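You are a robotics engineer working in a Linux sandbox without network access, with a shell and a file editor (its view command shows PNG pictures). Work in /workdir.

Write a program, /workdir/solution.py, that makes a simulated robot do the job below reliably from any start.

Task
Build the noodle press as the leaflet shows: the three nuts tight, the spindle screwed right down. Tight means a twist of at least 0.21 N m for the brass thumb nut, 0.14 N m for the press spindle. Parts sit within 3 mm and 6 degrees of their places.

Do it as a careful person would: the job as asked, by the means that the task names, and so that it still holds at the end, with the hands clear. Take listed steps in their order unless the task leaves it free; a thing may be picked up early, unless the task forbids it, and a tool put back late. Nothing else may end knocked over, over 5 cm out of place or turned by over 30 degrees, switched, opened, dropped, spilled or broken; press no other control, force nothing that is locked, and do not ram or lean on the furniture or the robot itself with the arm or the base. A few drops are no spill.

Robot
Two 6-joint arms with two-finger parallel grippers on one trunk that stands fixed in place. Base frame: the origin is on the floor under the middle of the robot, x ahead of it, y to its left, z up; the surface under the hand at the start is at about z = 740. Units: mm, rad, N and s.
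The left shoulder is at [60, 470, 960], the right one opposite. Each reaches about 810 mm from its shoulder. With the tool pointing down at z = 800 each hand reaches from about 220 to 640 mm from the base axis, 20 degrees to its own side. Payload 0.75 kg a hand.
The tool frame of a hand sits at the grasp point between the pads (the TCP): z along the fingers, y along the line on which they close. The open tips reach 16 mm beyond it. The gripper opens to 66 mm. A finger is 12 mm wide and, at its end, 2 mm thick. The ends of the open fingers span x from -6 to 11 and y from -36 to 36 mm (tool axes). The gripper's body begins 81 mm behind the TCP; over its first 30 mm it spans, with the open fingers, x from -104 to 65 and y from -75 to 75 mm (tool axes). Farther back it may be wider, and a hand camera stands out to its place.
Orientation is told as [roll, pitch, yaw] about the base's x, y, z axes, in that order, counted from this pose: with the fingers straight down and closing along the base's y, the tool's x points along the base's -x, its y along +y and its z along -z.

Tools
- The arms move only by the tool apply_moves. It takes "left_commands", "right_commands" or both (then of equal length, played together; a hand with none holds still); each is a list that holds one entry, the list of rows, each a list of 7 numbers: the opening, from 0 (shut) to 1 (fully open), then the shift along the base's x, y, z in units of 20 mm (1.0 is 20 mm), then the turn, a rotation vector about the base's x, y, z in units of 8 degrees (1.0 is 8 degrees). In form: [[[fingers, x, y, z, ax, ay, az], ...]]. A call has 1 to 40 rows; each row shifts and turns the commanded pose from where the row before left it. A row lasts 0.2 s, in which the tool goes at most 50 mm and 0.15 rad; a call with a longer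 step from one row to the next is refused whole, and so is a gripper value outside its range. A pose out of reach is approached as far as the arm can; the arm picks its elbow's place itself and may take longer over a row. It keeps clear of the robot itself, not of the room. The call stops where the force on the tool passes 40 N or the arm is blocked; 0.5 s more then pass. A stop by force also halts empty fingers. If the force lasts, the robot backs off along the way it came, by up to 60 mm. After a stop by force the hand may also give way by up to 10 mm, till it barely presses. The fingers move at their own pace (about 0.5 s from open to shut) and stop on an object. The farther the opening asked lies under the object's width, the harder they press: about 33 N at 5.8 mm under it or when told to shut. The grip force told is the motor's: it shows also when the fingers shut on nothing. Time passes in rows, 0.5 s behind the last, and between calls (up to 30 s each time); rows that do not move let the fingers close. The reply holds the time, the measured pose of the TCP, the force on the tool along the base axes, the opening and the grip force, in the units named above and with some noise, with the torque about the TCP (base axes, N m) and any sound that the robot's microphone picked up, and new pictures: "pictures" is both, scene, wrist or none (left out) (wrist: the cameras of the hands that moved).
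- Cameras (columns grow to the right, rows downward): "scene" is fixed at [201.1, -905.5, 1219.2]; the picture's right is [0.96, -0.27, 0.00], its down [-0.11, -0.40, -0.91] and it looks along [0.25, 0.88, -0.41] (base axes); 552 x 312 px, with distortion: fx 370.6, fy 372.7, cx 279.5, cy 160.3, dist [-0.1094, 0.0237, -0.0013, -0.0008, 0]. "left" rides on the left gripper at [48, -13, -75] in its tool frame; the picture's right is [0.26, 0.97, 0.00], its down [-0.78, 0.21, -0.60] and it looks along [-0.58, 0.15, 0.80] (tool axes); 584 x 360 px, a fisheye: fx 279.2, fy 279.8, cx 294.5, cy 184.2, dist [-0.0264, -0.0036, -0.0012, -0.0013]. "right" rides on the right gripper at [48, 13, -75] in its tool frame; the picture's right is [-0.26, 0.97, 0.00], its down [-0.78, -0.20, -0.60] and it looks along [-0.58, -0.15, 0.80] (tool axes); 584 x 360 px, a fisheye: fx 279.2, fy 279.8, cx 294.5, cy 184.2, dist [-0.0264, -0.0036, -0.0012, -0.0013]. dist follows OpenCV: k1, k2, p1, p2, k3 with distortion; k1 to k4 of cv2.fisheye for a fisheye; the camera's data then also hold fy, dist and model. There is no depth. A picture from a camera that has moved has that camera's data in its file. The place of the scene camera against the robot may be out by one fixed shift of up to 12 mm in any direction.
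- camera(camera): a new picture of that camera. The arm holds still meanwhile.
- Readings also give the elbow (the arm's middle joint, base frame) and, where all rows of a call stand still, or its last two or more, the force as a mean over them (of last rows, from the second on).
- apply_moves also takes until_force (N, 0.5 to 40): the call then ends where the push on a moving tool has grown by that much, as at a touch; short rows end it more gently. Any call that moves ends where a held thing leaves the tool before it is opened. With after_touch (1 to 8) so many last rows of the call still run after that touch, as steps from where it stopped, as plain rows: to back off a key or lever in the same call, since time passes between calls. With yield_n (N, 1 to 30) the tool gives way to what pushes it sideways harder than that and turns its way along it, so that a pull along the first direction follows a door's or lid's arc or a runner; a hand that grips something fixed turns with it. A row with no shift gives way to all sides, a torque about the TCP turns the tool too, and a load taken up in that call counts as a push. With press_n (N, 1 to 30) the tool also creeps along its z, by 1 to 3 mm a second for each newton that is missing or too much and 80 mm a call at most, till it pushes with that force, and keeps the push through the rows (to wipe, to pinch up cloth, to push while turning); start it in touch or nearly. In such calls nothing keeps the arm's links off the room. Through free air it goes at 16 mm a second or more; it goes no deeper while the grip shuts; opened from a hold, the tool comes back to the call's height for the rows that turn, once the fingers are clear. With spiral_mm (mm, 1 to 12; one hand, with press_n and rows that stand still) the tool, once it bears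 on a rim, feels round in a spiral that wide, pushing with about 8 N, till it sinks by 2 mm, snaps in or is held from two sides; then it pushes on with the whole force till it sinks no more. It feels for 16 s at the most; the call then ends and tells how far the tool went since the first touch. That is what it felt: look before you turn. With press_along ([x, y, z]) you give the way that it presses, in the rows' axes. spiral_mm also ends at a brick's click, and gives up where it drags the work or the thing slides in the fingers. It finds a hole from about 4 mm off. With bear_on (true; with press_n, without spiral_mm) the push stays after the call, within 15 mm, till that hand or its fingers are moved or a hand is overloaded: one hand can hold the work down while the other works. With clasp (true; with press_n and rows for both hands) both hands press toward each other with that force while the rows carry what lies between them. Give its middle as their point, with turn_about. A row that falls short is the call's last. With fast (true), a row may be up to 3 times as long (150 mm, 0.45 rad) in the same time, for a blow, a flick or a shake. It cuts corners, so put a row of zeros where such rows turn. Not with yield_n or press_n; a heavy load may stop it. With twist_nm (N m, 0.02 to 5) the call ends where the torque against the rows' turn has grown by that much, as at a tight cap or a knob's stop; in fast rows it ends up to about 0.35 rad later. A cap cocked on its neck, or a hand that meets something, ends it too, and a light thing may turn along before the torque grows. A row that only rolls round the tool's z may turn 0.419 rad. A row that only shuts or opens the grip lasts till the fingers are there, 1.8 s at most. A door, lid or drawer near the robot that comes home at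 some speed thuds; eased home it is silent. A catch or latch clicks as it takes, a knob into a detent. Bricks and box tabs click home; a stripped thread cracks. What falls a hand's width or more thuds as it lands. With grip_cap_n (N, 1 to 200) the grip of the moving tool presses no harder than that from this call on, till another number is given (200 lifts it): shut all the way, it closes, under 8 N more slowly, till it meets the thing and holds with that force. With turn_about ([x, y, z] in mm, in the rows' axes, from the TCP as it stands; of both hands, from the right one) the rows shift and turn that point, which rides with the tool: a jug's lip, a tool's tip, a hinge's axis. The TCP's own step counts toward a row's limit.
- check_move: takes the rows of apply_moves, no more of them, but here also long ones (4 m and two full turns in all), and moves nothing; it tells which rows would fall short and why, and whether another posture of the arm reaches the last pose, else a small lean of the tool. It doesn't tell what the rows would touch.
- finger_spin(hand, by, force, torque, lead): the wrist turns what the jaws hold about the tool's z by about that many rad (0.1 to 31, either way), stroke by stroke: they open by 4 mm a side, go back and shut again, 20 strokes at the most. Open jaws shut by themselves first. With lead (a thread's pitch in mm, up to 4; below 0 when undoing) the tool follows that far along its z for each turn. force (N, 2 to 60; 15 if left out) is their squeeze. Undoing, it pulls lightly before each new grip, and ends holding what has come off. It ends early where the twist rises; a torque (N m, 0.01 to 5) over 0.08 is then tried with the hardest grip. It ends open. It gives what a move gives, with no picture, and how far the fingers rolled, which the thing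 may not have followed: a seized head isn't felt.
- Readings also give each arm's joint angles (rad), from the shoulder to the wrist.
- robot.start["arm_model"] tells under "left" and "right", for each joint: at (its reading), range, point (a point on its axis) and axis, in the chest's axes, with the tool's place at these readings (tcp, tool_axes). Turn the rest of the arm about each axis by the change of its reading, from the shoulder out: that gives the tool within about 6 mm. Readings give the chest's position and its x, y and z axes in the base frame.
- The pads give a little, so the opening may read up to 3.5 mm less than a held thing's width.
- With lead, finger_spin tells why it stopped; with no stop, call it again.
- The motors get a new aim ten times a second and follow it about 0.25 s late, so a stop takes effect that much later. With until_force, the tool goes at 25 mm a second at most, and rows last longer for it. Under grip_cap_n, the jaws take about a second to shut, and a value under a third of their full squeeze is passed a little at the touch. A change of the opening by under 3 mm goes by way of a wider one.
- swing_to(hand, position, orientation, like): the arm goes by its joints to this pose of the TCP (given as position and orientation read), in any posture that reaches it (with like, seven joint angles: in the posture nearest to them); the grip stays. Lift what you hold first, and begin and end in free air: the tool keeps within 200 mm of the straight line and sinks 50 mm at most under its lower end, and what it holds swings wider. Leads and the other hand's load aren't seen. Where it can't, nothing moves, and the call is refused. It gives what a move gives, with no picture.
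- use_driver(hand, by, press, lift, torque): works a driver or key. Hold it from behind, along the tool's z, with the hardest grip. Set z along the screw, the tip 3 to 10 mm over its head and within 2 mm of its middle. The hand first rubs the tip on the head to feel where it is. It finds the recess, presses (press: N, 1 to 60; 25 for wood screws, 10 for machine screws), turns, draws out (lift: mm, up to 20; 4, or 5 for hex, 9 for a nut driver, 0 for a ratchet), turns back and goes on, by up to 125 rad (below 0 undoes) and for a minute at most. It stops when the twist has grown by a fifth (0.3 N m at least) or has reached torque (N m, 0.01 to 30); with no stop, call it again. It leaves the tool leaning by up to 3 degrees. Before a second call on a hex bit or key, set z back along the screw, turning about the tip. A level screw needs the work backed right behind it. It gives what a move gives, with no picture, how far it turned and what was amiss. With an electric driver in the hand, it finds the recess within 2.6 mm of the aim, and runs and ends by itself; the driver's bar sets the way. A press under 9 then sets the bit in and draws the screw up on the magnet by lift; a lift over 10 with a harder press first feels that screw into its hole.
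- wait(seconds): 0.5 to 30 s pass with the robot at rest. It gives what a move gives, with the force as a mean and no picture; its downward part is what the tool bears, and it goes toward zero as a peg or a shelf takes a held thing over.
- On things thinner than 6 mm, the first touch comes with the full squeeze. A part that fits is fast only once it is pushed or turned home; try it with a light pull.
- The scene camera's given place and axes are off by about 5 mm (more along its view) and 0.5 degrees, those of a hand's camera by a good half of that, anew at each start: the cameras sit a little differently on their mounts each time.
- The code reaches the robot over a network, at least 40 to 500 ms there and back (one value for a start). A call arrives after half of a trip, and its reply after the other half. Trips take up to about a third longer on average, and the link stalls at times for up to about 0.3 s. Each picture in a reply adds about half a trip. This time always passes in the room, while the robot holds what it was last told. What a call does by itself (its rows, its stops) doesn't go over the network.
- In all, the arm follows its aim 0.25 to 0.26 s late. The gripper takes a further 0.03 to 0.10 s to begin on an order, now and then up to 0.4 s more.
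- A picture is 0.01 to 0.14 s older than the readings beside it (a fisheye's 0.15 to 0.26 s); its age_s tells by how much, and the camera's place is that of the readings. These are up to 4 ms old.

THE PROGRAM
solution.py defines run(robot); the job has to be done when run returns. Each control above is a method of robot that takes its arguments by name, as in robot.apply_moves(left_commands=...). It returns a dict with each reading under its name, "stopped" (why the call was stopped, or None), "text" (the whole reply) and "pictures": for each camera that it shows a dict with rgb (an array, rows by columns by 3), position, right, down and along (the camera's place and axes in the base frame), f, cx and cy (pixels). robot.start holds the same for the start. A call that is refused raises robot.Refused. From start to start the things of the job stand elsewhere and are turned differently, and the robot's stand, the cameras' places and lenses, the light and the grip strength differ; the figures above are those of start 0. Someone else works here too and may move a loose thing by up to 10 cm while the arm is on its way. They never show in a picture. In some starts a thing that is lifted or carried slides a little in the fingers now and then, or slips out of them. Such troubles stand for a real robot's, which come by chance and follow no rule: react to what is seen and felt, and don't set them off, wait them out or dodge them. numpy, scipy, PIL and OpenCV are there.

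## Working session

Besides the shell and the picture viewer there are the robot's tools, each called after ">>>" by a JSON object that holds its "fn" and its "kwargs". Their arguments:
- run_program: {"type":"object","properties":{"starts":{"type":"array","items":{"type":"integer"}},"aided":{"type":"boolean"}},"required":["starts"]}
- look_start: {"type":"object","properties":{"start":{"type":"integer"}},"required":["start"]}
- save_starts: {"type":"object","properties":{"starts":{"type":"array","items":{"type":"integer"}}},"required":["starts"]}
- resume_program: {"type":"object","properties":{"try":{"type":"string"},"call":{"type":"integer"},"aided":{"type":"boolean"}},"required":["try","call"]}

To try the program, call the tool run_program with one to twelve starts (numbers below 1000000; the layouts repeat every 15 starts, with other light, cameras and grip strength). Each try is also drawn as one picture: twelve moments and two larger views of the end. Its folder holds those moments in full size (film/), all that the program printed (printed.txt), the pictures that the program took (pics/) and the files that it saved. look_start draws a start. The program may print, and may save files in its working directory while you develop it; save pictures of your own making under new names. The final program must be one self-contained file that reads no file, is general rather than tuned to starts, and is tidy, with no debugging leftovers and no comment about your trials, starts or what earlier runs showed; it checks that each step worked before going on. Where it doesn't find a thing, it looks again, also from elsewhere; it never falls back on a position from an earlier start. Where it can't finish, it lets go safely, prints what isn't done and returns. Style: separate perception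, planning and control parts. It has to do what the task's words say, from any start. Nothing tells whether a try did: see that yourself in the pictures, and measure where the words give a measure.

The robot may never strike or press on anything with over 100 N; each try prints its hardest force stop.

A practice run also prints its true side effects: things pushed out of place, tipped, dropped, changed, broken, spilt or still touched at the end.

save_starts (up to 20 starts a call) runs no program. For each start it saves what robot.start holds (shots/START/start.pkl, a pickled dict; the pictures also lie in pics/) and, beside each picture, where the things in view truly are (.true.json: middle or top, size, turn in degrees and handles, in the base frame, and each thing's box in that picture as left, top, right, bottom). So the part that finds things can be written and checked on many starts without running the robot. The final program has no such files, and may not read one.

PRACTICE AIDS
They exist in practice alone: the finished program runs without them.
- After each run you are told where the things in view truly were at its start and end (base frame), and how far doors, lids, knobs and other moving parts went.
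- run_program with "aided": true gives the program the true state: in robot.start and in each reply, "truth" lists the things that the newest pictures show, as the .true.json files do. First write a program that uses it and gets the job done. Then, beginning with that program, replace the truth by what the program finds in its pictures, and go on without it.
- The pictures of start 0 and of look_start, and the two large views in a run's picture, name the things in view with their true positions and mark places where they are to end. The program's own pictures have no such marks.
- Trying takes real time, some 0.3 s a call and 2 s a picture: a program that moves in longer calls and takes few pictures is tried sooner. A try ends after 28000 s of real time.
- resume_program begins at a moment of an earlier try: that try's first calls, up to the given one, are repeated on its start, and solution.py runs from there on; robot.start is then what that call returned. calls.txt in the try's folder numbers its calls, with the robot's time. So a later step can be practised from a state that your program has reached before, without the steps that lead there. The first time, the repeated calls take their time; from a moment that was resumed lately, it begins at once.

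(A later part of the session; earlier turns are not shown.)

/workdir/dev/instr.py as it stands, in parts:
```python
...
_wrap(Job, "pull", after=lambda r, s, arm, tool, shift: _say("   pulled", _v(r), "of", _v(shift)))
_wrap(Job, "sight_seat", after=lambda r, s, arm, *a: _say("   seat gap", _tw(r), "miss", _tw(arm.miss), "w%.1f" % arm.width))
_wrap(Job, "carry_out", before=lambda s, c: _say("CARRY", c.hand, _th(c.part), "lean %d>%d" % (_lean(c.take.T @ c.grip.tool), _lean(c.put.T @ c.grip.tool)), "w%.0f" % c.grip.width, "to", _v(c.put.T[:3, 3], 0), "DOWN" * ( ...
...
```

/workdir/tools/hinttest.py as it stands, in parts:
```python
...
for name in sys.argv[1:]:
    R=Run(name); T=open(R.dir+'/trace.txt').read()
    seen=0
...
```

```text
truly, at the end (base frame, mm): iron press foot middle [401.0, -57.0, 814.0], turned -105.0 degrees; catch dish middle [400.0, -56.0, 764.0], turned -23.0 degrees; long steel sleeve middle [469.0, -74.0, 783.0], turned 8.0 degrees; short black sleeve middle [442.0, 111.0, 772.0], turned -95.0 degrees; long steel sleeve middle [383.0, 10.0, 783.0], turned 69.0 degrees; long steel sleeve middle [354.0, -114.0, 927.0], turned -150.0 degrees; short black sleeve middle [554.0, 112.0, 772.0], turned 129.0 degrees; red cup holder middle [580.0, 290.0, 754.0], turned 57.0 degrees; brass noodle cup middle [476.0, -226.0, 775.0], turned -62.0 degrees; piston middle [363.0, 383.0, 776.0], turned -35.0 degrees; blue bridge middle [547.0, -387.0, 762.0], turned 94.0 degrees; brass thumb nut middle [639.0, 98.0, 757.0], turned -33.0 degrees; brass thumb nut middle [595.0, 148.0, 757.0], turned -179.0 degrees; brass thumb nut middle [454.0, 179.0, 757.0], turned 170.0 degrees; press spindle middle [649.0, -222.0, 782.0], turned 33.0 degrees; press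 parts board middle [505.0, -317.0, 756.0], turned -90.0 degrees
Setback: the press foot is not where it was
Setback: a pose lies out of reach
Setback: a pose lies out of reach
Setback: a pose lies out of reach
Setback: a pose lies out of reach
Setback: a pose lies out of reach
Setback: a pose lies out of reach
Setback: a pose lies out of reach
Setback: a pose lies out of reach
Setback: a pose lies out of reach
Setback: a pose lies out of reach
Setback: a pose lies out of reach
Setback: a pose lies out of reach
Setback: a pose lies out of reach
Setback: a pose lies out of reach
Setback: a pose lies out of reach
Setback: a pose lies out of reach
Setback: a pose lies out of reach
Setback: a pose lies out of reach
Setback: a pose lies out of reach
Setback: a pose lies out of reach
Could not clear the left hand: a pose lies out of reach
Not done: place a long steel sleeve; place a red cup holder; place a brass cup; place a piston; place a short black sleeve; place a short black sleeve; place a short black sleeve; place a blue bridge; place a brass thumb nut; place a brass thumb nut; place a brass thumb nut; place a press spindle; tighten a brass thumb nut; tighten a brass thumb nut; tighten a brass thumb nut; tighten a press spindle

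start 68: the program ran to its end; ended at 2729 s after 1219 calls; force stops 0; side effects: sp nut1 on the floor; picture: runs/019_start68/film.png
truly, at the start (base frame, mm): iron press foot middle [415.0, -50.0, 814.0], turned -90.0 degrees; catch dish middle [299.0, -400.0, 761.0], turned -123.0 degrees; long steel sleeve middle [285.0, 141.0, 780.0], turned 42.0 degrees; short black sleeve middle [341.0, 115.0, 772.0], turned 28.0 degrees; long steel sleeve middle [369.0, 414.0, 770.0], turned 130.0 degrees; short black sleeve middle [415.0, 380.0, 749.0], turned -2.0 degrees; long steel sleeve middle [412.0, 238.0, 780.0], turned -55.0 degrees; short black sleeve middle [596.0, 117.0, 761.0], turned 95.0 degrees; red cup holder middle [531.0, 305.0, 754.0], turned -22.0 degrees; brass noodle cup middle [294.0, -204.0, 775.0], turned 4.0 degrees; piston middle [288.0, 383.0, 776.0], turned 119.0 degrees; blue bridge middle [467.0, -417.0, 762.0], turned -166.0 degrees; brass thumb nut middle [547.0, 41.0, 747.0], turned -42.0 degrees; brass thumb nut middle [465.0, 117.0, 757.0], turned -90.0 degrees; brass thumb nut middle [390.0, 154.0, 757.0], turned 38.0 degrees; press spindle middle [470.0, -214.0, 782.0], turned 103.0 degrees
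truly, at the end (base frame, mm): iron press foot middle [372.0, -54.0, 814.0], turned -111.0 degrees; catch dish middle [372.0, -53.0, 764.0], turned 22.0 degrees; long steel sleeve middle [438.0, -78.0, 783.0], turned 41.0 degrees; short black sleeve middle [361.0, 15.0, 843.0], turned 22.0 degrees; long steel sleeve middle [318.0, -98.0, 783.0], turned -166.0 degrees; short black sleeve middle [318.0, -98.0, 843.0], turned -102.0 degrees; long steel sleeve middle [361.0, 16.0, 783.0], turned -64.0 degrees; short black sleeve middle [437.0, -79.0, 843.0], turned -110.0 degrees; red cup holder middle [369.0, -36.0, 817.0], turned 9.0 degrees; brass noodle cup middle [371.0, -53.0, 818.0], turned 12.0 degrees; piston middle [372.0, -53.0, 828.0], turned -168.0 degrees; blue bridge middle [369.0, -36.0, 878.0], turned 9.0 degrees; brass thumb nut middle [361.0, 16.0, 883.0], turned -123.0 degrees; brass thumb nut middle [318.0, -98.0, 883.0], turned 161.0 degrees; press spindle middle [470.0, -214.0, 782.0], turned 103.0 degrees; press parts board middle [405.0, -317.0, 756.0], turned -90.0 degrees
Setback: the right arm was stopped in row 10 (right hand): the held thing left the tool; the commanded pose is now the measured one
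Setback: the left arm was stopped in row 11 (left hand): the held thing left the tool; the commanded pose is now the measured one
Setback: the blue bridge does not go into its place
Setback: the blue bridge does not go into its place
Setback: the brass thumb nut does not go into its place
Setback: the brass thumb nut is not where it was
Setback: the brass thumb nut is not where it was
A brass thumb nut is home, tightened with 0.37 N m.
A brass thumb nut is home, tightened with 0.33 N m.
Setback: the brass thumb nut is not on its thread
Setback: not found: brass thumb nut
Setback: not found: brass thumb nut
Setback: not found: brass thumb nut
Setback: not found: brass thumb nut
Setback: not found: brass thumb nut
Setback: not found: brass thumb nut
Setback: not found: brass thumb nut
Setback: not found: brass thumb nut
Setback: not found: brass thumb nut
Setback: not found: brass thumb nut
Not done: place a brass thumb nut; place a press spindle; tighten a brass thumb nut; tighten a press spindle

start 69: the program ran to its end; ended at 1080 s after 464 calls; force stops 1, the hardest at 42 N; side effects: none; picture: runs/019_start69/film.png
truly, at the start (base frame, mm): iron press foot middle [465.0, -100.0, 814.0], turned -90.0 degrees; catch dish middle [351.0, -391.0, 761.0], turned 10.0 degrees; long steel sleeve middle [304.0, 133.0, 780.0], turned -90.0 degrees; short black sleeve middle [531.0, 337.0, 749.0], turned -167.0 degrees; long steel sleeve middle [419.0, 357.0, 770.0], turned 151.0 degrees; short black sleeve middle [381.0, 245.0, 772.0], turned -109.0 degrees; long steel sleeve middle [430.0, 263.0, 780.0], turned 92.0 degrees; short black sleeve middle [319.0, 323.0, 762.0], turned 137.0 degrees; red cup holder middle [537.0, 212.0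, 754.0], turned -90.0 degrees; brass noodle cup middle [411.0, -252.0, 775.0], turned 90.0 degrees; piston middle [318.0, -43.0, 771.0], turned -20.0 degrees; blue bridge middle [611.0, -460.0, 762.0], turned -137.0 degrees; brass thumb nut middle [509.0, 28.0, 757.0], turned -149.0 degrees; brass thumb nut middle [418.0, 128.0, 757.0], turned -23.0 degrees; brass thumb nut middle [387.0, 57.0, 757.0], turned 149.0 degrees; press spindle middle [561.0, -272.0, 782.0], turned -21.0 degrees
truly, at the end (base frame, mm): iron press foot middle [357.0, -74.0, 814.0], turned -8.0 degrees; catch dish middle [358.0, -73.0, 764.0], turned 128.0 degrees; long steel sleeve middle [291.0, -99.0, 783.0], turned 13.0 degrees; short black sleeve middle [531.0, 337.0, 749.0], turned -167.0 degrees; long steel sleeve middle [411.0, -118.0, 783.0], turned 113.0 degrees; short black sleeve middle [387.0, 245.0, 772.0], turned -109.0 degrees; long steel sleeve middle [366.0, -5.0, 783.0], turned 72.0 degrees; short black sleeve middle [319.0, 323.0, 762.0], turned 137.0 degrees; red cup holder middle [340.0, -80.0, 872.0], turned 110.0 degrees; brass noodle cup middle [411.0, -252.0, 775.0], turned 90.0 degrees; piston middle [482.0, -379.0, 781.0], turned -65.0 degrees; blue bridge middle [611.0, -460.0, 762.0], turned -137.0 degrees; brass thumb nut middle [513.0, 27.0, 757.0], turned -150.0 degrees; brass thumb nut middle [422.0, 128.0, 757.0], turned -24.0 degrees; brass thumb nut middle [391.0, 57.0, 757.0], turned 149.0 degrees; press spindle middle [561.0, -272.0, 782.0], turned -21.0 degrees
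Setback: the left arm was stopped in row 22 (left hand): the held thing left the tool; the commanded pose is now the measured one
Setback: the right arm was stopped in row 1 (right hand): the force on the tool passed its limit at 42 N (the readings are from after the stop); the commanded pose is now the measured one
Setback: the red cup holder is not where it was
Setback: the right arm was stopped in row 11 (right hand): the held thing left the tool; the commanded pose is now the measured one
Setback: the right arm was stopped in row 11 (right hand): the held thing left the tool; the commanded pose is now the measured one
Setback: the right arm was stopped in row 11 (right hand): the held thing left the tool; the commanded pose is now the measured one
Setback: the right arm was stopped in row 10 (right hand): the held thing left the tool; the commanded pose is now the measured one
Setback: the right arm was stopped in row 11 (right hand): the held thing left the tool; the commanded pose is now the measured one
Setback: the right arm was stopped in row 10 (right hand): the held thing left the tool; the commanded pose is now the measured one
Setback: the right arm was stopped in row 12 (right hand): the held thing left the tool; the commanded pose is now the measured one
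Setback: the left arm was stopped in row 8 (left hand): the held thing left the tool; the commanded pose is now the measured one
Not done: place a red cup holder; place a brass cup; place a piston; place a short black sleeve; place a short black sleeve; place a short black sleeve; place a blue bridge; place a brass thumb nut; place a brass thumb nut; place a brass thumb nut; place a press spindle; tighten a brass thumb nut; tighten a brass thumb nut; tighten a brass thumb nut; tighten a press spindle

start 70: the program ran to its end; ended at 3225 s after 1318 calls; force stops 0; side effects: none; picture: runs/019_start70/film.png
truly, at the start (base frame, mm): iron press foot middle [465.0, 0.0, 814.0], turned -90.0 degrees; catch dish middle [379.0, -385.0, 761.0], turned -77.0 degrees; long steel sleeve middle [426.0, 404.0, 780.0], turned -17.0 degrees; short black sleeve middle [467.0, 422.0, 762.0], turned -19.0 degrees; long steel sleeve middle [367.0, 355.0, 780.0], turned -6.0 degrees; short black sleeve middle [303.0, 0.0, 762.0], turned -17.0 degrees; long steel sleeve middle [297.0, 290.0, 780.0], turned 106.0 degrees; short black sleeve middle [368.0, 181.0, 772.0], turned 119.0 degrees; red cup holder middle [538.0, 312.0, 754.0], turned -90.0 degrees; brass noodle cup middle [308.0, -244.0, 775.0], turned 59.0 degrees; piston middle [327.0, 440.0, 771.0], turned 169.0 degrees; blue bridge middle [552.0, -392.0, 762.0], turned -139.0 degrees; brass thumb nut middle [611.0, 205.0, 757.0], turned 75.0 degrees; brass thumb nut middle [482.0, 131.0, 757.0], turned 166.0 degrees; brass thumb nut middle [451.0, 204.0, 757.0], turned -126.0 degrees; press spindle middle [478.0, -147.0, 782.0], turned -60.0 degrees
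truly, at the end (base frame, mm): iron press foot middle [350.0, -27.0, 814.0], turned -141.0 degrees; catch dish middle [350.0, -27.0, 764.0], turned 122.0 degrees; long steel sleeve middle [374.0, 39.0, 783.0], turned -64.0 degrees; short black sleeve middle [394.0, -81.0, 843.0], turned 149.0 degrees; long steel sleeve middle [280.0, -38.0, 783.0], turned -76.0 degrees; short black sleeve middle [280.0, -38.0, 843.0], turned -51.0 degrees; long steel sleeve middle [394.0, -81.0, 783.0], turned 81.0 degrees; short black sleeve middle [375.0, 39.0, 843.0], turned 103.0 degrees; red cup holder middle [360.0, -40.0, 817.0], turned -141.0 degrees; brass noodle cup middle [350.0, -27.0, 818.0], turned 94.0 degrees; piston middle [350.0, -26.0, 828.0], turned -104.0 degrees; blue bridge middle [356.0, -10.0, 878.0], turned -21.0 degrees; brass thumb nut middle [394.0, -81.0, 883.0], turned 71.0 degrees; brass thumb nut middle [375.0, 39.0, 883.0], turned 110.0 degrees; brass thumb nut middle [280.0, -38.0, 883.0], turned -154.0 degrees; press spindle middle [350.0, -27.0, 894.0], turned -22.0 degrees
Setback: the red cup holder does not go into its place
Setback: the red cup holder does not go into its place
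Setback: the left arm was stopped in row 11 (left hand): the held thing left the tool; the commanded pose is now the measured one
Setback: the red cup holder does not go into its place
Setback: the red cup holder does not go into its place
Setback: the piston is not where it was
Setback: the blue bridge does not go into its place
Setback: the blue bridge does not go into its place
Setback: the press foot is not where it was
A brass thumb nut is home, tightened with 0.35 N m.
A brass thumb nut is home, tightened with 0.33 N m.
Setback: the right arm was stopped in row 4 (right hand): the held thing left the tool; the commanded pose is now the measured one
A brass thumb nut is home, tightened with 0.38 N m.
A press spindle is home, tightened with 0.41 N m.
The noodle press is built.

start 73: the program ran to its end; ended at 1916 s after 853 calls; force stops 0; side effects: none; picture: runs/019_start73/film.png
truly, at the start (base frame, mm): iron press foot middle [485.0, -104.0, 814.0], turned -84.0 degrees; catch dish middle [417.0, -516.0, 760.0], turned -92.0 degrees; long steel sleeve middle [385.0, 347.0, 770.0], turned -60.0 degrees; short black sleeve middle [398.0, 249.0, 772.0], turned -22.0 degrees; long steel sleeve middle [333.0, 18.0, 770.0], turned -103.0 degrees; short black sleeve middle [290.0, -47.0, 762.0], turned -86.0 degrees; long steel sleeve middle [308.0, 282.0, 780.0], turned 104.0 degrees; short black sleeve middle [408.0, 287.0, 772.0], turned -26.0 degrees; red cup holder middle [536.0, 247.0, 754.0], turned 58.0 degrees; brass noodle cup middle [362.0, -274.0, 775.0], turned 48.0 degrees; piston middle [320.0, -161.0, 771.0], turned -108.0 degrees; blue bridge middle [636.0, -432.0, 760.0], turned -133.0 degrees; brass thumb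 nut middle [545.0, 114.0, 757.0], turned 53.0 degrees; brass thumb nut middle [525.0, 46.0, 757.0], turned 152.0 degrees; brass thumb nut middle [454.0, 90.0, 757.0], turned 77.0 degrees; press spindle middle [560.0, -264.0, 782.0], turned 98.0 degrees
truly, at the end (base frame, mm): iron press foot middle [351.0, -77.0, 814.0], turned -16.0 degrees; catch dish middle [351.0, -78.0, 764.0], turned -27.0 degrees; short black sleeve middle [399.0, -127.0, 843.0], turned -127.0 degrees; long steel sleeve middle [399.0, -128.0, 783.0], turned -140.0 degrees; short black sleeve middle [283.0, -94.0, 843.0], turned -100.0 degrees; long steel sleeve middle [284.0, -94.0, 783.0], turned -4.0 degrees; red cup holder middle [335.0, -82.0, 817.0], turned 104.0 degrees; brass noodle cup middle [352.0, -78.0, 818.0], turned 45.0 degrees; piston middle [352.0, -79.0, 828.0], turned -82.0 degrees; blue bridge middle [364.0, -90.0, 878.0], turned -136.0 degrees; brass thumb nut middle [399.0, -128.0, 883.0], turned 2.0 degrees; brass thumb nut middle [283.0, -94.0, 883.0], turned 143.0 degrees; brass thumb nut middle [371.0, -10.0, 883.0], turned 178.0 degrees; press spindle middle [352.0, -78.0, 894.0], turned 163.0 degrees; press parts board middle [455.0, -367.0, 756.0], turned -90.0 degrees; press parts board middle [456.0, 164.0, 751.0], turned -91.0 degrees
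Setback: the catch dish does not go into its place
Setback: the left arm was stopped in row 9 (left hand): the held thing left the tool; the commanded pose is now the measured one
Setback: the left arm was stopped in row 12 (left hand): the held thing left the tool; the commanded pose is now the measured one
Setback: the left arm was stopped in row 27 (left hand): the held thing left the tool; the commanded pose is now the measured one
Setback: the left arm was stopped in row 11 (left hand): the held thing left the tool; the commanded pose is now the measured one
Setback: the brass thumb nut does not sit in its place
A brass thumb nut is home, tightened with 0.29 N m.
A brass thumb nut is home, tightened with 0.30 N m.
A brass thumb nut is home, tightened with 0.35 N m.
A press spindle is home, tightened with 0.70 N m.
The noodle press is built.

start 74: the program ran to its end; ended at 2864 s after 1160 calls; force stops 0; side effects: none; picture: runs/019_start74/film.png
truly, at the start (base frame, mm): iron press foot middle [493.0, -99.0, 814.0], turned 89.0 degrees; catch dish middle [359.0, -420.0, 761.0], turned 103.0 degrees; long steel sleeve middle [628.0, 170.0, 770.0], turned 26.0 degrees; short black sleeve middle [423.0, 325.0, 762.0], turned 149.0 degrees; long steel sleeve middle [358.0, -36.0, 770.0], turned 15.0 degrees; short black sleeve middle [302.0, -23.0, 762.0], turned -110.0 degrees; long steel sleeve middle [299.0, 175.0, 780.0], turned -67.0 degrees; short black sleeve middle [490.0, 55.0, 772.0], turned -121.0 degrees; red cup holder middle [530.0, 217.0, 754.0], turned -90.0 degrees; brass noodle cup middle [338.0, -254.0, 775.0], turned -5.0 degrees; piston middle [320.0, 38.0, 781.0], turned 168.0 degrees; blue bridge middle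 [517.0, -452.0, 762.0], turned -83.0 degrees; brass thumb nut middle [599.0, 115.0, 757.0], turned -81.0 degrees; brass thumb nut middle [486.0, 111.0, 757.0], turned -1.0 degrees; brass thumb nut middle [443.0, 72.0, 757.0], turned -90.0 degrees; press spindle middle [473.0, -280.0, 782.0], turned 120.0 degrees
truly, at the end (base frame, mm): iron press foot middle [361.0, -83.0, 814.0], turned 76.0 degrees; catch dish middle [363.0, -83.0, 764.0], turned 102.0 degrees; long steel sleeve middle [293.0, -66.0, 783.0], turned -3.0 degrees; short black sleeve middle [293.0, -66.0, 843.0], turned -69.0 degrees; long steel sleeve middle [380.0, -150.0, 783.0], turned 27.0 degrees; short black sleeve middle [380.0, -150.0, 843.0], turned -116.0 degrees; red cup holder middle [344.0, -79.0, 817.0], turned 76.0 degrees; brass noodle cup middle [362.0, -83.0, 818.0], turned 9.0 degrees; piston middle [363.0, -83.0, 828.0], turned 27.0 degrees; blue bridge middle [366.0, -99.0, 878.0], turned -164.0 degrees; brass thumb nut middle [410.0, -33.0, 883.0], turned -77.0 degrees; brass thumb nut middle [293.0, -66.0, 883.0], turned 98.0 degrees; brass thumb nut middle [380.0, -151.0, 883.0], turned -81.0 degrees; press spindle middle [361.0, -83.0, 894.0], turned 148.0 degrees; press parts board middle [459.0, -364.0, 756.0], turned -89.0 degrees; press parts board middle [448.0, 172.0, 751.0], turned -90.0 degrees
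Setback: the left arm was stopped in row 18 (left hand): the held thing left the tool; the commanded pose is now the measured one
Setback: the red cup holder has swung too far in the fingers
Setback: the short black sleeve does not go into its place
Setback: the short black sleeve does not sit in its place
Setback: the left arm was stopped in row 11 (left hand): the held thing left the tool; the commanded pose is now the measured one
Setback: the blue bridge does not go into its place
Setback: the right arm was stopped in row 4 (right hand): the held thing left the tool; the commanded pose is now the measured one
Setback: the right arm was stopped in row 9 (right hand): the held thing left the tool; the commanded pose is now the measured one
Setback: the brass thumb nut does not go into its place
Setback: the brass thumb nut does not go into its place
Setback: the left arm was stopped in row 10 (left hand): the held thing left the tool; the commanded pose is now the measured one
Setback: the right arm was stopped in row 4 (right hand): the held thing left the tool; the commanded pose is now the measured one
A brass thumb nut is home, tightened with 0.58 N m.
A brass thumb nut is home, tightened with 0.38 N m.
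A brass thumb nut is home, tightened with 0.32 N m.
A press spindle is home, tightened with 0.63 N m.
The noodle press is built.
```

```bash
cd /workdir; for s in 60 61 62 63 64 65 67 68 69 70 73 74; do echo "== $s: $(grep -c . runs/019_start$s/trace.txt) $(tail -1 runs/019_start$s/trace.txt)"; done; cat > tools/ep.py <<'E'
"""ep.py RUNPREFIX NAME: one line for each carry of a part whose name contains NAME"""
import sys,re,glob
for d in sorted(glob.glob('/workdir/runs/%s*'%sys.argv[1])):
    L=[l.rstrip() for l in open(d+'/trace.txt')]
    idx=[i for i,l in enumerate(L) if re.search('CARRY|SCREW|DRAG|RECOVER|END',l)]
    for a,b in zip(idx,idx[1:]):
        if 'CARRY' in L[a] and sys.argv[2] in L[a]:
            E=L[a:b]; s=[l for l in E if 'SETBACK' in l]
            m=re.search(r'^ *(\d+) .*CARRY (\w).* t([\d.]+) ?(err.*)?lean (\S+) w(\d+) to \S+ (DOWN)? ?drop (\d+)',L[a])
            w=re.search(r'close \w+ w([\d.]+)',' '.join(E))
            print(d[-2:],m[1]+'-'+L[b].split()[0],m[2],'t'+m[3],m[5],'w'+m[6],m[7] or '','held',w and w[1],'looks',sum('seat gap' in l for l in E),'wig',sum('wiggle' in l for l in E),'ent' if any('entered' in l for l in E) else '',re.sub(r'.*SETBACK (the )?','',s[0])[:60] if s else 'OK')
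E
python tools/ep.py 019 holder; python tools/ep.py 019 bridge
```

```text
== 60: 1266 1403 3316.3 END cpu 370 rss 250
== 61: 525  478 1109.5 END cpu 117 rss 249
== 62: 585  539 1423.1 END cpu 140 rss 252
== 63: 493  467 1180.1 END cpu 106 rss 247
== 64: 225  225  527.6 END cpu 71 rss 248
== 65: 1089 1158 2882.7 END cpu 450 rss 246
== 67: 207  198  486.7 END cpu 63 rss 242
== 68: 1024 1219 2728.8 END cpu 326 rss 255
== 69: 456  464 1079.8 END cpu 141 rss 248
== 70: 1295 1318 3224.6 END cpu 228 rss 248
== 73: 665  853 1915.6 END cpu 135 rss 253
== 74: 1119 1160 2863.9 END cpu 206 rss 245
60 644-698 l t0.0 12>12 w10  held 10.6 looks 16 wig 7 ent OK
61 184-256 l t7 7>12 w10  held 11.1 looks 24 wig 10  red cup holder does not go into its place
61 273-294 l t0 0>0 w10  held 10.9 looks 4 wig 2  left arm was stopped in row 7 (left hand): the held thing le
61 305-314 r t13 5>12 w10  held 10.9 looks 0 wig 0  right arm was stopped in row 11 (right hand): the held thing
61 325-335 r t13 13>0 w10  held 10.7 looks 0 wig 0  right arm was stopped in row 9 (right hand): the held thing 
61 345-352 r t13 5>12 w10  held 10.8 looks 0 wig 0  right arm was stopped in row 11 (right hand): the held thing
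61 363-373 r t13 13>24 w10  held 11.1 looks 0 wig 0  right arm was stopped in row 11 (right hand): the held thing
62 124-146 l t0 12>12 w10  held 10.6 looks 5 wig 2  red cup holder has swung too far in the fingers
62 163-200 l t0 24>24 w10  held 10.8 looks 8 wig 4 ent OK
63 145-166 l t0 12>12 w10  held 10.8 looks 4 wig 2 ent OK
64 165-173 l t0 12>12 w10  held 10.9 looks 0 wig 0  left arm was stopped in row 13 (left hand): the held thing l
64 183-225 l t0 0>0 w10  held 10.9 looks 12 wig 6  a pose lies out of reach
65 240-257 l t0.0 12>12 w10 DOWN held 11.0 looks 0 wig 0  OK
65 257-284 l t0 36>36 w17  held 17.7 looks 6 wig 2  left arm was stopped in row 6 (left hand): the held thing le
65 295-303 r t13 5>12 w10  held 11.6 looks 0 wig 0  right arm was stopped in row 19 (right hand): the held thing
65 313-377 r t10 10>0 w10  held 10.4 looks 21 wig 10  red cup holder does not go into its place
65 392-412 r t0 12>12 w10  held 10.6 looks 2 wig 0 ent OK
68 134-157 l t0 12>11 w10  held 10.4 looks 2 wig 1 ent OK
69 170-214 l t0 24>24 w10  held 10.9 looks 11 wig 6  left arm was stopped in row 22 (left hand): the held thing l
69 252-254 r t15 11>12 w10  held None looks 0 wig 0  red cup holder is not where it was
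69 264-274 r t15 15>0 w10  held 10.2 looks 0 wig 0  right arm was stopped in row 11 (right hand): the held thing
69 312-322 r t15 7>12 w10  held 10.9 looks 0 wig 0  right arm was stopped in row 11 (right hand): the held thing
69 332-339 r t15 15>24 w10  held 11.6 looks 0 wig 0  right arm was stopped in row 11 (right hand): the held thing
69 349-356 r t15 7>12 w10  held 10.5 looks 0 wig 0  right arm was stopped in row 10 (right hand): the held thing
69 367-375 r t15 14>0 w10  held 10.9 looks 0 wig 0  right arm was stopped in row 11 (right hand): the held thing
69 385-393 r t14 14>12 w10  held 10.9 looks 0 wig 0  right arm was stopped in row 10 (right hand): the held thing
69 431-440 r t14 13>24 w10  held 11.2 looks 0 wig 0  right arm was stopped in row 12 (right hand): the held thing
69 450-464 l t14 18>12 w10  held 11.6 looks 0 wig 0  left arm was stopped in row 8 (left hand): the held thing le
70 169-229 l t0 12>12 w10  held 10.8 looks 20 wig 10  red cup holder does not go into its place
70 245-310 l t0 0>0 w10  held 10.6 looks 20 wig 10  red cup holder does not go into its place
70 326-354 l t0 12>12 w10  held 10.6 looks 7 wig 4  left arm was stopped in row 11 (left hand): the held thing l
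70 365-427 r t13 15>12 w10  held 11.0 looks 20 wig 10  red cup holder does not go into its place
70 444-508 r t0 0>0 w10  held 10.8 looks 20 wig 10  red cup holder does not go into its place
70 524-558 r t0 12>12 w10  held 10.8 looks 7 wig 3 ent OK
73 271-281 l t0 24>24 w10  held 10.8 looks 0 wig 0  left arm was stopped in row 9 (left hand): the held thing le
73 292-300 l t0 24>24 w10  held 10.8 looks 0 wig 0  left arm was stopped in row 12 (left hand): the held thing l
73 311-328 l t0 24>24 w10  held 11.2 looks 2 wig 1  left arm was stopped in row 27 (left hand): the held thing l
74 164-188 l t0 24>25 w10  held 11.2 looks 4 wig 1  left arm was stopped in row 18 (left hand): the held thing l
74 199-231 r t11 8>12 w10  held 10.9 looks 11 wig 4  red cup holder has swung too far in the fingers
74 246-264 r t0 0>0 w17  held 17.7 looks 2 wig 0 ent OK
60 816-836 r t0 12>12 w30  held 30.2 looks 2 wig 1 ent OK
62 320-383 r t0 12>12 w30  held 30.2 looks 20 wig 10  blue bridge does not go into its place
62 398-460 r t0 24>24 w30  held 30.2 looks 20 wig 10  blue bridge does not go into its place
62 475-539 r t0 0>0 w30  held 30.2 looks 20 wig 10  blue bridge does not go into its place
63 365-432 r t0 24>24 w30  held 30.2 looks 20 wig 10  blue bridge does not go into its place
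63 447-467 r t0 12>12 w30  held 30.2 looks 5 wig 2  a pose lies out of reach
65 664-727 r t0 12>12 w30  held 30.2 looks 21 wig 10  blue bridge does not go into its place
65 742-802 r t0 23>24 w30  held 30.0 looks 17 wig 8  right arm was stopped in row 7 (right hand): the held thing 
65 873-883 r t12 9>0 w30  held 30.2 looks 0 wig 0  right arm was stopped in row 10 (right hand): the held thing
68 349-412 r t0 12>12 w30  held 30.2 looks 20 wig 10  blue bridge does not go into its place
68 427-491 r t0 24>24 w30  held 30.2 looks 20 wig 10  blue bridge does not go into its place
68 506-522 r t0 0>0 w30  held 30.2 looks 2 wig 0 ent OK
70 705-770 r t0 12>12 w30  held 30.1 looks 20 wig 10  blue bridge does not go into its place
70 785-845 r t0 24>24 w30  held 30.1 looks 20 wig 10  blue bridge does not go into its place
70 860-876 r t0 1>0 w30  held 30.1 looks 2 wig 0 ent OK
73 470-488 r t9 5>12 w30  held 30.4 looks 2 wig 0 ent OK
74 501-562 r t0 12>12 w30  held 30.2 looks 21 wig 10  blue bridge does not go into its place
74 577-599 r t0 24>24 w30  held 30.4 looks 5 wig 2  right arm was stopped in row 4 (right hand): the held thing 
74 609-617 r t12 11>12 w30  held 30.2 looks 0 wig 0  right arm was stopped in row 9 (right hand): the held thing 
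```

```bash
cd /workdir; python tools/tr.py 019_start62 320-350; echo; python tools/tr.py 019_start68 506-522
```

```text
320 810s track 0.67 foot (393,-46,815.6) t0.2 err(2,0,1.6) t0
320 810s seated 0.37 short (458.7,-71,844.3) t0.3 err(2.7,0,1.3) t0 gap (-0.3,-0.5,-0.3)(-0.2,0.1,0)
320 810s state, cpu 83
320 810s CARRY right bridge (469.4,-383.2,762.2) t0.0 err(3.3,-2.4,0.2) t0 lean 12>12 w30 to (393,-46,867) drop 0
323 823s track 0.73 bridge (470.2,-382.1,761.8) t0.0 err(4.1,-1.3,-0.2) t0
326 830s close True w30.2 miss (0.9,-0.2,2.4)(0.3,-0.4,0)
327 837s enter
328 837s held 0.64 bridge (392.4,-49.1,915) t0.7 err(2.7,-1.7,2) t1 slid (1.2,-0.1,1.1)(0.2,-0.2,0.2)
328 837s track 0.65 foot (393.6,-48.1,815.7) t0.3 err(2.6,-2.1,1.7) t0
328 837s seat gap (1.2,0.9,-36)(0.8,0.5,0.2) miss (0.4,-2.7,-2.6)(-0.6,0.2,-0.1) w30.2
334 850s held 0.67 bridge (393.4,-48.5,894.9) t0.4 err(2.7,-1.1,1.9) t1 slid (0.1,0,0.1)(0,0.1,0)
334 850s track 0.64 foot (393.5,-48,815.2) t0.3 err(2.5,-2,1.2) t0
334 850s seat gap (0.2,0.1,-16.3)(-0.1,0.1,-0.1) miss (-0.3,-0.5,2.3)(0.2,-0.2,0) w30.2
334 850s wiggle, miss (-0.1,-0.5,3.7)(0.1,-0.1,0)
336 858s held 0.70 bridge (393.1,-48.1,888.3) t0.9 err(2,-1.8,2.3) t1 slid (0.4,-0.1,0)(0.4,1,-0.1)
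336 858s track 0.67 foot (393.6,-48,815.2) t0.3 err(2.6,-2,1.2) t0
336 858s seat gap (0.8,-0.1,-9.8)(0.9,-0.5,0) miss (-0.4,-0.1,-2.5)(0,0,0) w30.2
336 858s wiggle, miss (-0.5,0.1,-2.6)(-1,0.5,-0.1)
338 865s held 0.68 bridge (393,-48.3,889.5) t1.1 err(1.9,-1,1.5) t1 slid (-0.6,0,0.5)(-0.1,-1.3,0.1)
338 865s track 0.68 foot (393.6,-48,815.4) t0.4 err(2.6,-2,1.4) t0
338 865s seat gap (0.7,-0.1,-10.8)(-0.6,0.8,0) miss (-0.8,-0.4,-1.3)(-0.3,0.2,0) w30.2
340 870s held 0.62 bridge (394.1,-48.4,909.9) t0.9 err(2.4,-1,1.9) t1 slid (-0.1,0,-0.1)(0,-0.1,0)
340 870s track 0.66 foot (393.5,-48.2,815.7) t0.3 err(2.5,-2.2,1.7) t0
340 870s seat gap (-0.5,-0.1,-30.9)(-0.4,1,0) miss (-0.1,-0.4,-7.2)(-0.7,0.2,-0.1) w30.2
346 883s held 0.63 bridge (395.1,-46.5,901.8) t0.2 err(2.3,-1.1,1.8) t0 slid (0.2,-0.1,-0.2)(0.4,0.2,0.2)
346 883s track 0.66 foot (393.7,-47.9,815.5) t0.3 err(2.7,-1.9,1.5) t0
346 883s seat gap (-1.2,-1.7,-23.1)(0,0.3,0.2) miss (1.3,1.4,9.3)(0.4,-0.3,0) w30.2
346 883s wiggle, miss (1.2,1.2,4.5)(-0.1,-0.3,-0.3)
348 891s held 0.66 bridge (393.3,-47.7,892) t1.3 err(2.2,-1.4,2) t1 slid (0.6,0.3,-0.1)(-0.7,-0.5,0.1)
348 891s track 0.65 foot (393.5,-48.1,815.3) t0.3 err(2.5,-2.1,1.3) t0
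348 891s seat gap (0.5,-0.9,-13.5)(-0.9,-0.2,-0.1) miss (0,0.4,0.9)(0.1,0,-0.1) w30.2
348 891s wiggle, miss (-0.3,0,1.1)(0.9,0.2,0)
350 899s held 0.68 bridge (393.1,-48.2,888.4) t0.2 err(2.1,-1.9,1.4) t0 slid (0.1,-0.1,0.1)(0.4,-0.4,0)
350 899s track 0.66 foot (393.6,-48.2,815.3) t0.3 err(2.6,-2.2,1.3) t0
350 899s seat gap (0.6,-0.3,-9.8)(0.1,0.3,0) miss (-0.5,0.2,-2.8)(-0.1,0.3,0.1) w30.2

506 1214s track 0.75 bridge (375.5,-351.8,762.7) t0.0 err(-3.6,-2.5,0.7) t0
506 1214s track 0.48 spindle (466.2,-216.7,782.6) t0.0 err(-3.8,-2.7,0.6) t0
506 1214s state, cpu 129
506 1214s CARRY right bridge (375.5,-351.8,762.7) t0.0 err(-3.6,-2.5,0.7) t0 lean 0>0 w30 to (370,-57,864) drop 0
508 1221s track 0.77 bridge (375.5,-352.9,763.2) t0.0 err(-3.6,-3.6,1.2) t0
512 1229s close True w30.2 miss (0.7,-0.2,0.5)(-0.1,0,-0.2)
513 1236s enter
514 1236s held 0.65 bridge (371.3,-58.2,909.4) t1.1 err(-3.8,-2.9,1.4) t1 slid (-1.2,-0.2,-0.5)(-0.1,-0.1,-0.2)
514 1236s track 0.62 foot (369.1,-56.7,813.3) t0.1 err(-4.9,-2.7,-0.7) t0
514 1236s seat gap (-2.3,1.8,-32.9)(0.8,0.6,0) miss (0.6,-0.9,-6.7)(-0.8,-0.5,-0.2) w30.2
518 1244s held 0.68 bridge (369.8,-55.7,894.6) t0.6 err(-3.3,-2.3,0.6) t1 slid (-0.1,0,0.2)(0.1,0,0)
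518 1244s track 0.64 foot (369.2,-56.6,813.6) t0.5 err(-4.8,-2.6,-0.4) t0
518 1244s seat gap (-0.3,-0.8,-17.7)(-0.5,0.9,0) miss (0.3,0.6,5.1)(0.5,-0.4,0) w30.2
518 1244s entered
519 1246s let go, miss (-0.2,0.2,4.2)(0.4,-0.7,-0.1) w30.2
522 1249s track 0.65 foot (369.4,-56.7,813.8) t0.1 err(-4.6,-2.7,-0.2) t0
522 1249s seated 0.66 bridge (369.4,-56.2,878.8) t0.3 err(-3.6,-2.9,0.8) t0 gap (-0.1,0.5,1.6)(0,-0.4,-0.2)
522 1249s state, cpu 133
522 1249s CARRY left nut (462.7,115.8,757.5) t0.0 err(-3.3,-1.2,0.5) t0 lean 0>0 w28 to (357,13,883) drop 0
```

```bash
cd /workdir; python tools/tr.py 019_start64 165-183; echo; python tools/tr.py 019_start73 271-345 | grep -v "track 0.[5-9]"
```

```text
165 378s track 0.66 foot (372.6,-19.2,815) t0.3 err(-1.4,3.8,1) t0
165 378s seated 0.41 long (412.1,-77,785.8) t0.0 err(-1.9,4,2.8) t0 gap (0,1,2.1)(0.2,0.2,0)
165 378s state, cpu 62
165 378s CARRY left holder (552.6,308.3,753.9) t0.0 err(0.8,3.7,-0.1) t0 lean 12>12 w10 to (373,-19,813) drop 0
168 390s track 0.70 holder (550.4,307.4,755.1) t0.0 err(-1.5,2.9,1.1) t0
172 397s close True w10.9 miss (0.7,-0.8,4.9)(0.1,0,0)
173 400s stopped: stopped in row 13 (left hand): the held thing left the tool ['07'] {}
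173 400s !! SETBACK the left arm was stopped in row 13 (left hand): the held thing left the tool
173 400s RECOVER [552.6 308.3 753.9]
183 425s track 0.62 nut (516.8,210.1,755.8) t0.0 err(-0.2,3.1,-1.2) t0
183 425s track 0.66 piston (338.4,164.5,779.9) t0.0 err(-1.6,2.5,-1.1) t0
183 425s track 0.55 nut (438.6,136.7,756.6) t0.0 err(-0.4,2.7,-0.4) t0
183 425s track 0.56 nut (610.9,132.5,750.6) t20.5 err(0.9,1.5,0.6) t18
183 425s hint 0.05 holder (372,-22.2,891.4) t4.5 err(-202.4,-263,137.4) t0 gap (-0.4,-2.8,74.1)(4.2,-2.1,1.4)
183 425s state, cpu 65
183 425s CARRY left holder (575.8,243,753.9) t0.0 err(1.4,2.3,-0.1) t0 lean 0>0 w10 to (373,-19,813) drop 0

271 599s seated 0.45 long (294.6,-82.1,783.6) t0.3 err(2.6,3.9,0.6) t0 gap (0.5,-0.4,0.5)(-0.4,-0.5,0)
271 599s state, cpu 63
271 599s CARRY left holder (555.8,240.9,754) t0.0 err(4.9,3.3,0) t0 lean 24>24 w10 to (365,-79,813) drop 15
280 622s close True w10.8 miss (2.5,0.3,5.4)(-0.2,-0.7,0.2)
281 625s stopped: stopped in row 9 (left hand): the held thing left the tool ['0.06'] {}
281 625s !! SETBACK the left arm was stopped in row 9 (left hand): the held thing left the tool
281 625s RECOVER [555.8 240.9 754. ]
292 654s hint 0.04 holder (364.6,-80.5,898) t5.3 err(-185.5,-314.3,144) t0 gap (-0.2,-0.7,81.1)(4.2,-3,-1.6)
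292 654s state, cpu 67
292 654s CARRY left holder (554.5,237.5,754) t0.0 err(4.4,3.7,0) t0 lean 24>24 w10 to (365,-79,813) drop 15
299 670s close True w10.8 miss (2.2,0.5,5.7)(0,-0.6,0.2)
300 674s stopped: stopped in row 12 (left hand): the held thing left the tool ['0.07'] {}
300 674s !! SETBACK the left arm was stopped in row 12 (left hand): the held thing left the tool
300 674s RECOVER [554.5 237.5 754. ]
311 702s hint 0.00 holder (364.7,-82,808.8) t2.0 err(-183.9,-318.9,54.8) t0 gap (-0.3,-2.3,-8.1)(1.7,0,0)
311 702s state, cpu 72
311 702s CARRY left holder (553,241,754) t0.0 err(4.5,4,0) t0 lean 24>24 w10 to (365,-79,813) drop 15
319 727s close True w11.2 miss (1.4,0.3,6.4)(-0.1,-0.2,-0.5)
320 734s enter
321 734s held 0.74 holder (365.9,-76,906.6) t1.1 err(4.3,4.3,0.6) t1 slid (-0.1,-0.7,1.8)(-0.3,-0.3,1.7)
321 734s seat gap (0.4,-3.1,-90.8)(-1,-0.2,2.7) miss (-0.4,2.5,-0.9)(0.5,0.2,-0.7) w11.2
327 746s held 0.69 holder (366.9,-78.8,885) t4.2 err(4.3,4.6,1) t4 slid (-0.8,-0.2,0.7)(1.1,-4.4,0.6)
327 746s seat gap (-1.2,-0.1,-68.9)(-3.8,1.2,0.2) miss (0.1,-0.9,2.3)(-0.7,-0.4,0) w11.2
327 746s wiggle, miss (0.6,-2.2,3.3)(3.7,-1.3,-0.1)
328 752s stopped: stopped in row 27 (left hand): the held thing left the tool ['08'] {}
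328 752s !! SETBACK the left arm was stopped in row 27 (left hand): the held thing left the tool
328 752s RECOVER [364.9 -79.5 814.6]
339 776s hint 0.75 holder (373.1,-77.4,817.3) t0.1 err(4.5,1.7,0.3) t0 gap (0.5,-0.6,0.3)(0,0.1,-0.1)
339 776s state, cpu 81
339 776s DRAG right 2 (-24,0,0) (360.7,-81.5)
```

```bash
cd /workdir; cat tools/raw.py; python tools/raw.py 019_start64 168-174; python tools/raw.py 019_start73 276-282 296-301
```

```text
exec(open('/workdir/tools/dev.py').read())
R=Run(sys.argv[1]); 
for rng in sys.argv[2:]:
  lo,hi=map(int,rng.split('-')); S,C=R.state(lo)
  for n in range(lo,hi+1):
    name,k,r=R.L[n-R.first]
    if name=='camera':
        print(n,'cam'); continue
    for h in HANDS:
        if h+'_commands' in k:
            rows=np.array(k[h+'_commands'][0]); q=joint_reading(r,h); T=C[h].tool(q)
            print(n,h[0],len(rows),'cmd',(rows[:,1:4].sum(0)*20).round(1),(rows[:,4:].sum(0)*8).round(1),'at',T[:3,3].round(1),'q',q.round(3),'F',r[h+'_contact_force'],'T',r[h+'_wrist_torque'],'w',r[h+'_gripper_width'],'STOP'*bool(r['stopped']))
  print()
168 cam
169 l 9 cmd [-3.4 -1.6  1.1] [-0.1  0.1  0.2] at [540.  273.5 796.3] q [ 0.38  0.97  0.91  0.02  1.51 -0.05] F [4.8, -2.5, -1.3] T [0.01, 0.04, 0.02] w 32.2 
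170 l 8 cmd [ -0.5   0.3 -38.6] [0.2 0.4 0.1] at [539.9 273.4 767.3] q [ 0.38  1.01  0.92  0.02  1.45 -0.05] F [-6.5, 2.2, 1.2] T [0.06, 0.02, 0.02] w 32.2 
171 l 3 cmd [ 0.3 -0.1 -3.3] [-0.  -0.1  0. ] at [540.7 273.2 766.8] q [ 0.38  1.02  0.91  0.02  1.45 -0.05] F [-7.3, 3.1, 6.2] T [0.08, 0.06, 0.04] w 32.2 
172 l 1 cmd [0. 0. 0.] [0. 0. 0.] at [541.8 273.1 766.9] q [ 0.38  1.02  0.91  0.02  1.45 -0.05] F [-1.7, 1.3, 6.7] T [0.01, 0.17, -0.02] w 10.9 
173 l 40 cmd [-184.1 -259.9  162.7] [   0.3  -12.  -139.3] at [520.1 206.6 836.2] q [ 0.53  0.9   0.9  -0.03  1.51 -0.44] F [2.4, 0.2, 1.4] T [-0.01, 0.08, -0.06] w 0.0 STOP
174 l 1 cmd [0. 0. 0.] [0. 0. 0.] at [521.2 209.2 836. ] q [ 0.52  0.9   0.9  -0.03  1.51 -0.43] F [0.2, 0.4, 1.3] T [0.04, -0.03, -0.02] w 10.0 

276 l 8 cmd [  1.9   2.7 -37.1] [ 0.4 -0.2  0.5] at [550.5 273.  768.9] q [ 0.4   0.68  1.64 -0.27  0.49 -2.42] F [-0.4, 0.9, 1.1] T [0.03, 0.06, -0.01] w 32.0 
277 l 8 cmd [ 0.4 -0.3  4.4] [-0.1 -0.3 -0.2] at [549.6 274.4 766.4] q [ 0.4   0.69  1.64 -0.27  0.5  -2.43] F [2.4, -1.1, -0.8] T [0.02, 0.06, -0.03] w 32.0 
278 l 8 cmd [-1.4  1.5 -1.7] [0.1 0.3 0.2] at [549.1 276.1 766. ] q [ 0.4   0.68  1.64 -0.28  0.5  -2.42] F [-2.0, 0.6, 0.0] T [-0.03, -0.04, -0.01] w 32.0 
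279 l 3 cmd [-0.7  0.6 -8.2] [0.1 0.3 0.2] at [550.2 275.3 766.1] q [ 0.4   0.69  1.64 -0.29  0.49 -2.41] F [-2.8, 1.4, 4.2] T [0.09, -0.02, -0.08] w 32.0 
280 l 1 cmd [0. 0. 0.] [0. 0. 0.] at [550.7 276.3 765.9] q [ 0.4   0.69  1.64 -0.29  0.49 -2.41] F [-1.7, -0.2, 4.1] T [0.08, 0.1, -0.03] w 10.8 
281 l 40 cmd [ -81.3 -272.1  214.9] [-75.5  50.  188.3] at [550.5 265.6 800.2] q [ 0.41  0.63  1.6  -0.21  0.6  -2.33] F [2.8, -1.6, 0.6] T [0.0, 0.04, 0.06] w 0.0 STOP
282 l 1 cmd [0. 0. 0.] [0. 0. 0.] at [551.  266.6 800. ] q [ 0.41  0.63  1.6  -0.21  0.6  -2.33] F [0.9, -1.2, 0.4] T [-0.02, 0.02, 0.05] w 10.0 

296 l 8 cmd [-1.1 -0.5 -3.7] [ 0.1  0.5 -0.1] at [542.  270.6 798.3] q [ 0.44  0.62  1.63 -0.32  0.62 -2.24] F [-2.0, 1.5, 0.5] T [-0.01, 0.0, 0.0] w 31.6 
297 l 8 cmd [  0.8   1.6 -37.1] [0.5 0.  0.5] at [542.  269.4 766.2] q [ 0.44  0.69  1.63 -0.36  0.56 -2.18] F [-3.7, 1.6, 3.3] T [0.04, 0.1, 0.02] w 31.6 
298 l 3 cmd [-0.3  0.3 -3.8] [0.1 0.  0. ] at [543.2 269.1 766.1] q [ 0.44  0.69  1.63 -0.37  0.55 -2.17] F [-4.7, 2.2, 7.2] T [0.17, 0.07, 0.06] w 32.0 
299 l 1 cmd [0. 0. 0.] [0. 0. 0.] at [544.6 271.5 766.2] q [ 0.44  0.69  1.63 -0.39  0.55 -2.16] F [-4.8, 2.1, 7.6] T [-0.07, -0.14, -0.13] w 10.8 
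300 l 40 cmd [ -81.7 -270.9  217.4] [-72.3  40.3 189.8] at [546.6 248.4 807.6] q [ 0.47  0.64  1.55 -0.3   0.69 -1.9 ] F [2.4, -2.1, 0.2] T [-0.01, 0.04, 0.07] w 0.0 STOP
301 l 1 cmd [0. 0. 0.] [0. 0. 0.] at [546.1 248.4 807.1] q [ 0.47  0.64  1.56 -0.29  0.69 -1.91] F [2.0, -1.6, -0.4] T [-0.04, -0.04, 0.01] w 10.0 
```

```bash
cd /workdir; for n in dish long cup piston short nut spindle; do echo "--- $n"; python tools/ep.py 019 " $( [ $n = cup ] && echo 'brass cup' || ([ $n = dish ] && echo 'catch dish' || ([ $n = nut ] && echo 'brass thumb' || ([ $n = spindle ] && echo 'press spindle' || echo $n))))" > /tmp/o_$n; echo "$(grep -c OK /tmp/o_$n) OK of $(wc -l < /tmp/o_$n); looks of OK ones: $(grep OK /tmp/o_$n | grep -v DOWN| sed 's/.*looks \([0-9]*\) wig \([0-9]*\).*/\1w\2/' | tr '\n' ' ')"; grep -v OK /tmp/o_$n; done
```

```text
--- dish
12 OK of 14; looks of OK ones: 7w0 3w0 3w0 5w0 4w0 3w0 5w0 3w0 5w0 3w0 5w0 3w0 
60 120-165 r t0 27>27 w3  held 2.6 looks 11 wig 0  catch dish does not go into its place
73 85-137 r t15 31>43 w3  held 4.0 looks 13 wig 0  catch dish does not go into its place
--- long
40 OK of 44; looks of OK ones: 2w0 8w3 6w2 2w0 2w0 2w0 2w0 2w0 3w0 2w0 2w0 3w0 2w0 3w2 2w0 2w0 2w0 2w0 2w0 3w0 2w0 3w2 2w0 2w0 2w0 2w0 2w0 2w0 2w0 2w0 11w4 2w0 7w2 3w0 
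60 264-283 l t0 12>12 w18  held 17.4 looks 2 wig 0 ent not found: long steel sleeve
65 133-206 l t90 42>48 w18  held 17.7 looks 19 wig 9 ent long steel sleeve does not sit in its place
67 127-137 l t0 36>36 w18  held 17.4 looks 0 wig 0  press foot is not where it was
67 154-198 l t0 48>48 w18  held 16.8 looks 13 wig 6  a pose lies out of reach
--- cup
8 OK of 9; looks of OK ones: 3w0 3w0 3w0 3w0 3w0 3w0 3w0 3w0 
68 157-164 r t0 0>0 w55  held 55.8 looks 0 wig 0  right arm was stopped in row 10 (right hand): the held thing
--- piston
11 OK of 13; looks of OK ones: 7w2 4w1 4w0 4w0 7w2 12w4 3w0 3w0 
68 195-202 l t14 11>24 w16  held 14.8 looks 0 wig 0  left arm was stopped in row 11 (left hand): the held thing l
70 580-583 l t0 12>12 w16  held None looks 0 wig 0  piston is not where it was
--- short
31 OK of 38; looks of OK ones: 2w0 6w2 2w0 2w0 2w0 6w2 2w0 2w0 18w8 2w0 19w9 2w0 3w1 2w0 2w0 2w0 3w0 2w0 2w0 2w0 2w0 6w2 
63 251-283 l t0 36>36 w18  held 16.6 looks 8 wig 4  press foot is not where it was
65 543-611 l t0 48>48 w18  held 17.5 looks 20 wig 10  short black sleeve does not go into its place
65 626-653 l t0 48>48 w18  held 16.7 looks 2 wig 4 ent press foot is not where it was
73 430-439 l t0 48>48 w18  held 17.2 looks 0 wig 0  left arm was stopped in row 11 (left hand): the held thing l
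74 319-385 l t0 24>24 w18  held 17.2 looks 20 wig 10  short black sleeve does not go into its place
74 402-439 l t0 24>24 w18  held 17.4 looks 6 wig 5 ent short black sleeve does not sit in its place
74 450-460 l t0 48>48 w18  held 17.4 looks 0 wig 0  left arm was stopped in row 11 (left hand): the held thing l
--- nut
13 OK of 24; looks of OK ones: 6w2 3w1 10w4 11w5 3w1 6w2 20w10 4w2 7w3 7w3 6w2 3w0 2w0 
60 863-920 l t0 0>0 w28  held 27.5 looks 20 wig 10  brass thumb nut does not go into its place
60 936-993 l t0 12>12 w28  held 27.4 looks 20 wig 10  brass thumb nut does not go into its place
60 1024-1088 l t0 24>24 w28  held 27.5 looks 20 wig 10  brass thumb nut does not go into its place
68 566-630 l t0 24>24 w28  held 28.1 looks 20 wig 10  brass thumb nut does not go into its place
68 664-666 l t0 36>36 w28  held None looks 0 wig 0  brass thumb nut is not where it was
68 676-678 l t0 36>36 w28  held None looks 0 wig 0  brass thumb nut is not where it was
70 968-1023 l t0 24>24 w28  held 27.5 looks 16 wig 8 ent press foot is not where it was
73 552-573 l t0 36>35 w28  held 28.0 looks 4 wig 2 ent brass thumb nut does not sit in its place
74 627-692 l t0 12>12 w28  held 27.6 looks 20 wig 10  brass thumb nut does not go into its place
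74 707-769 l t0 24>24 w28  held 27.3 looks 20 wig 10  brass thumb nut does not go into its place
74 813-820 l t0 24>24 w28  held 27.8 looks 0 wig 0  left arm was stopped in row 10 (left hand): the held thing l
--- spindle
4 OK of 4; looks of OK ones: 2w0 2w0 2w0 2w0 
```

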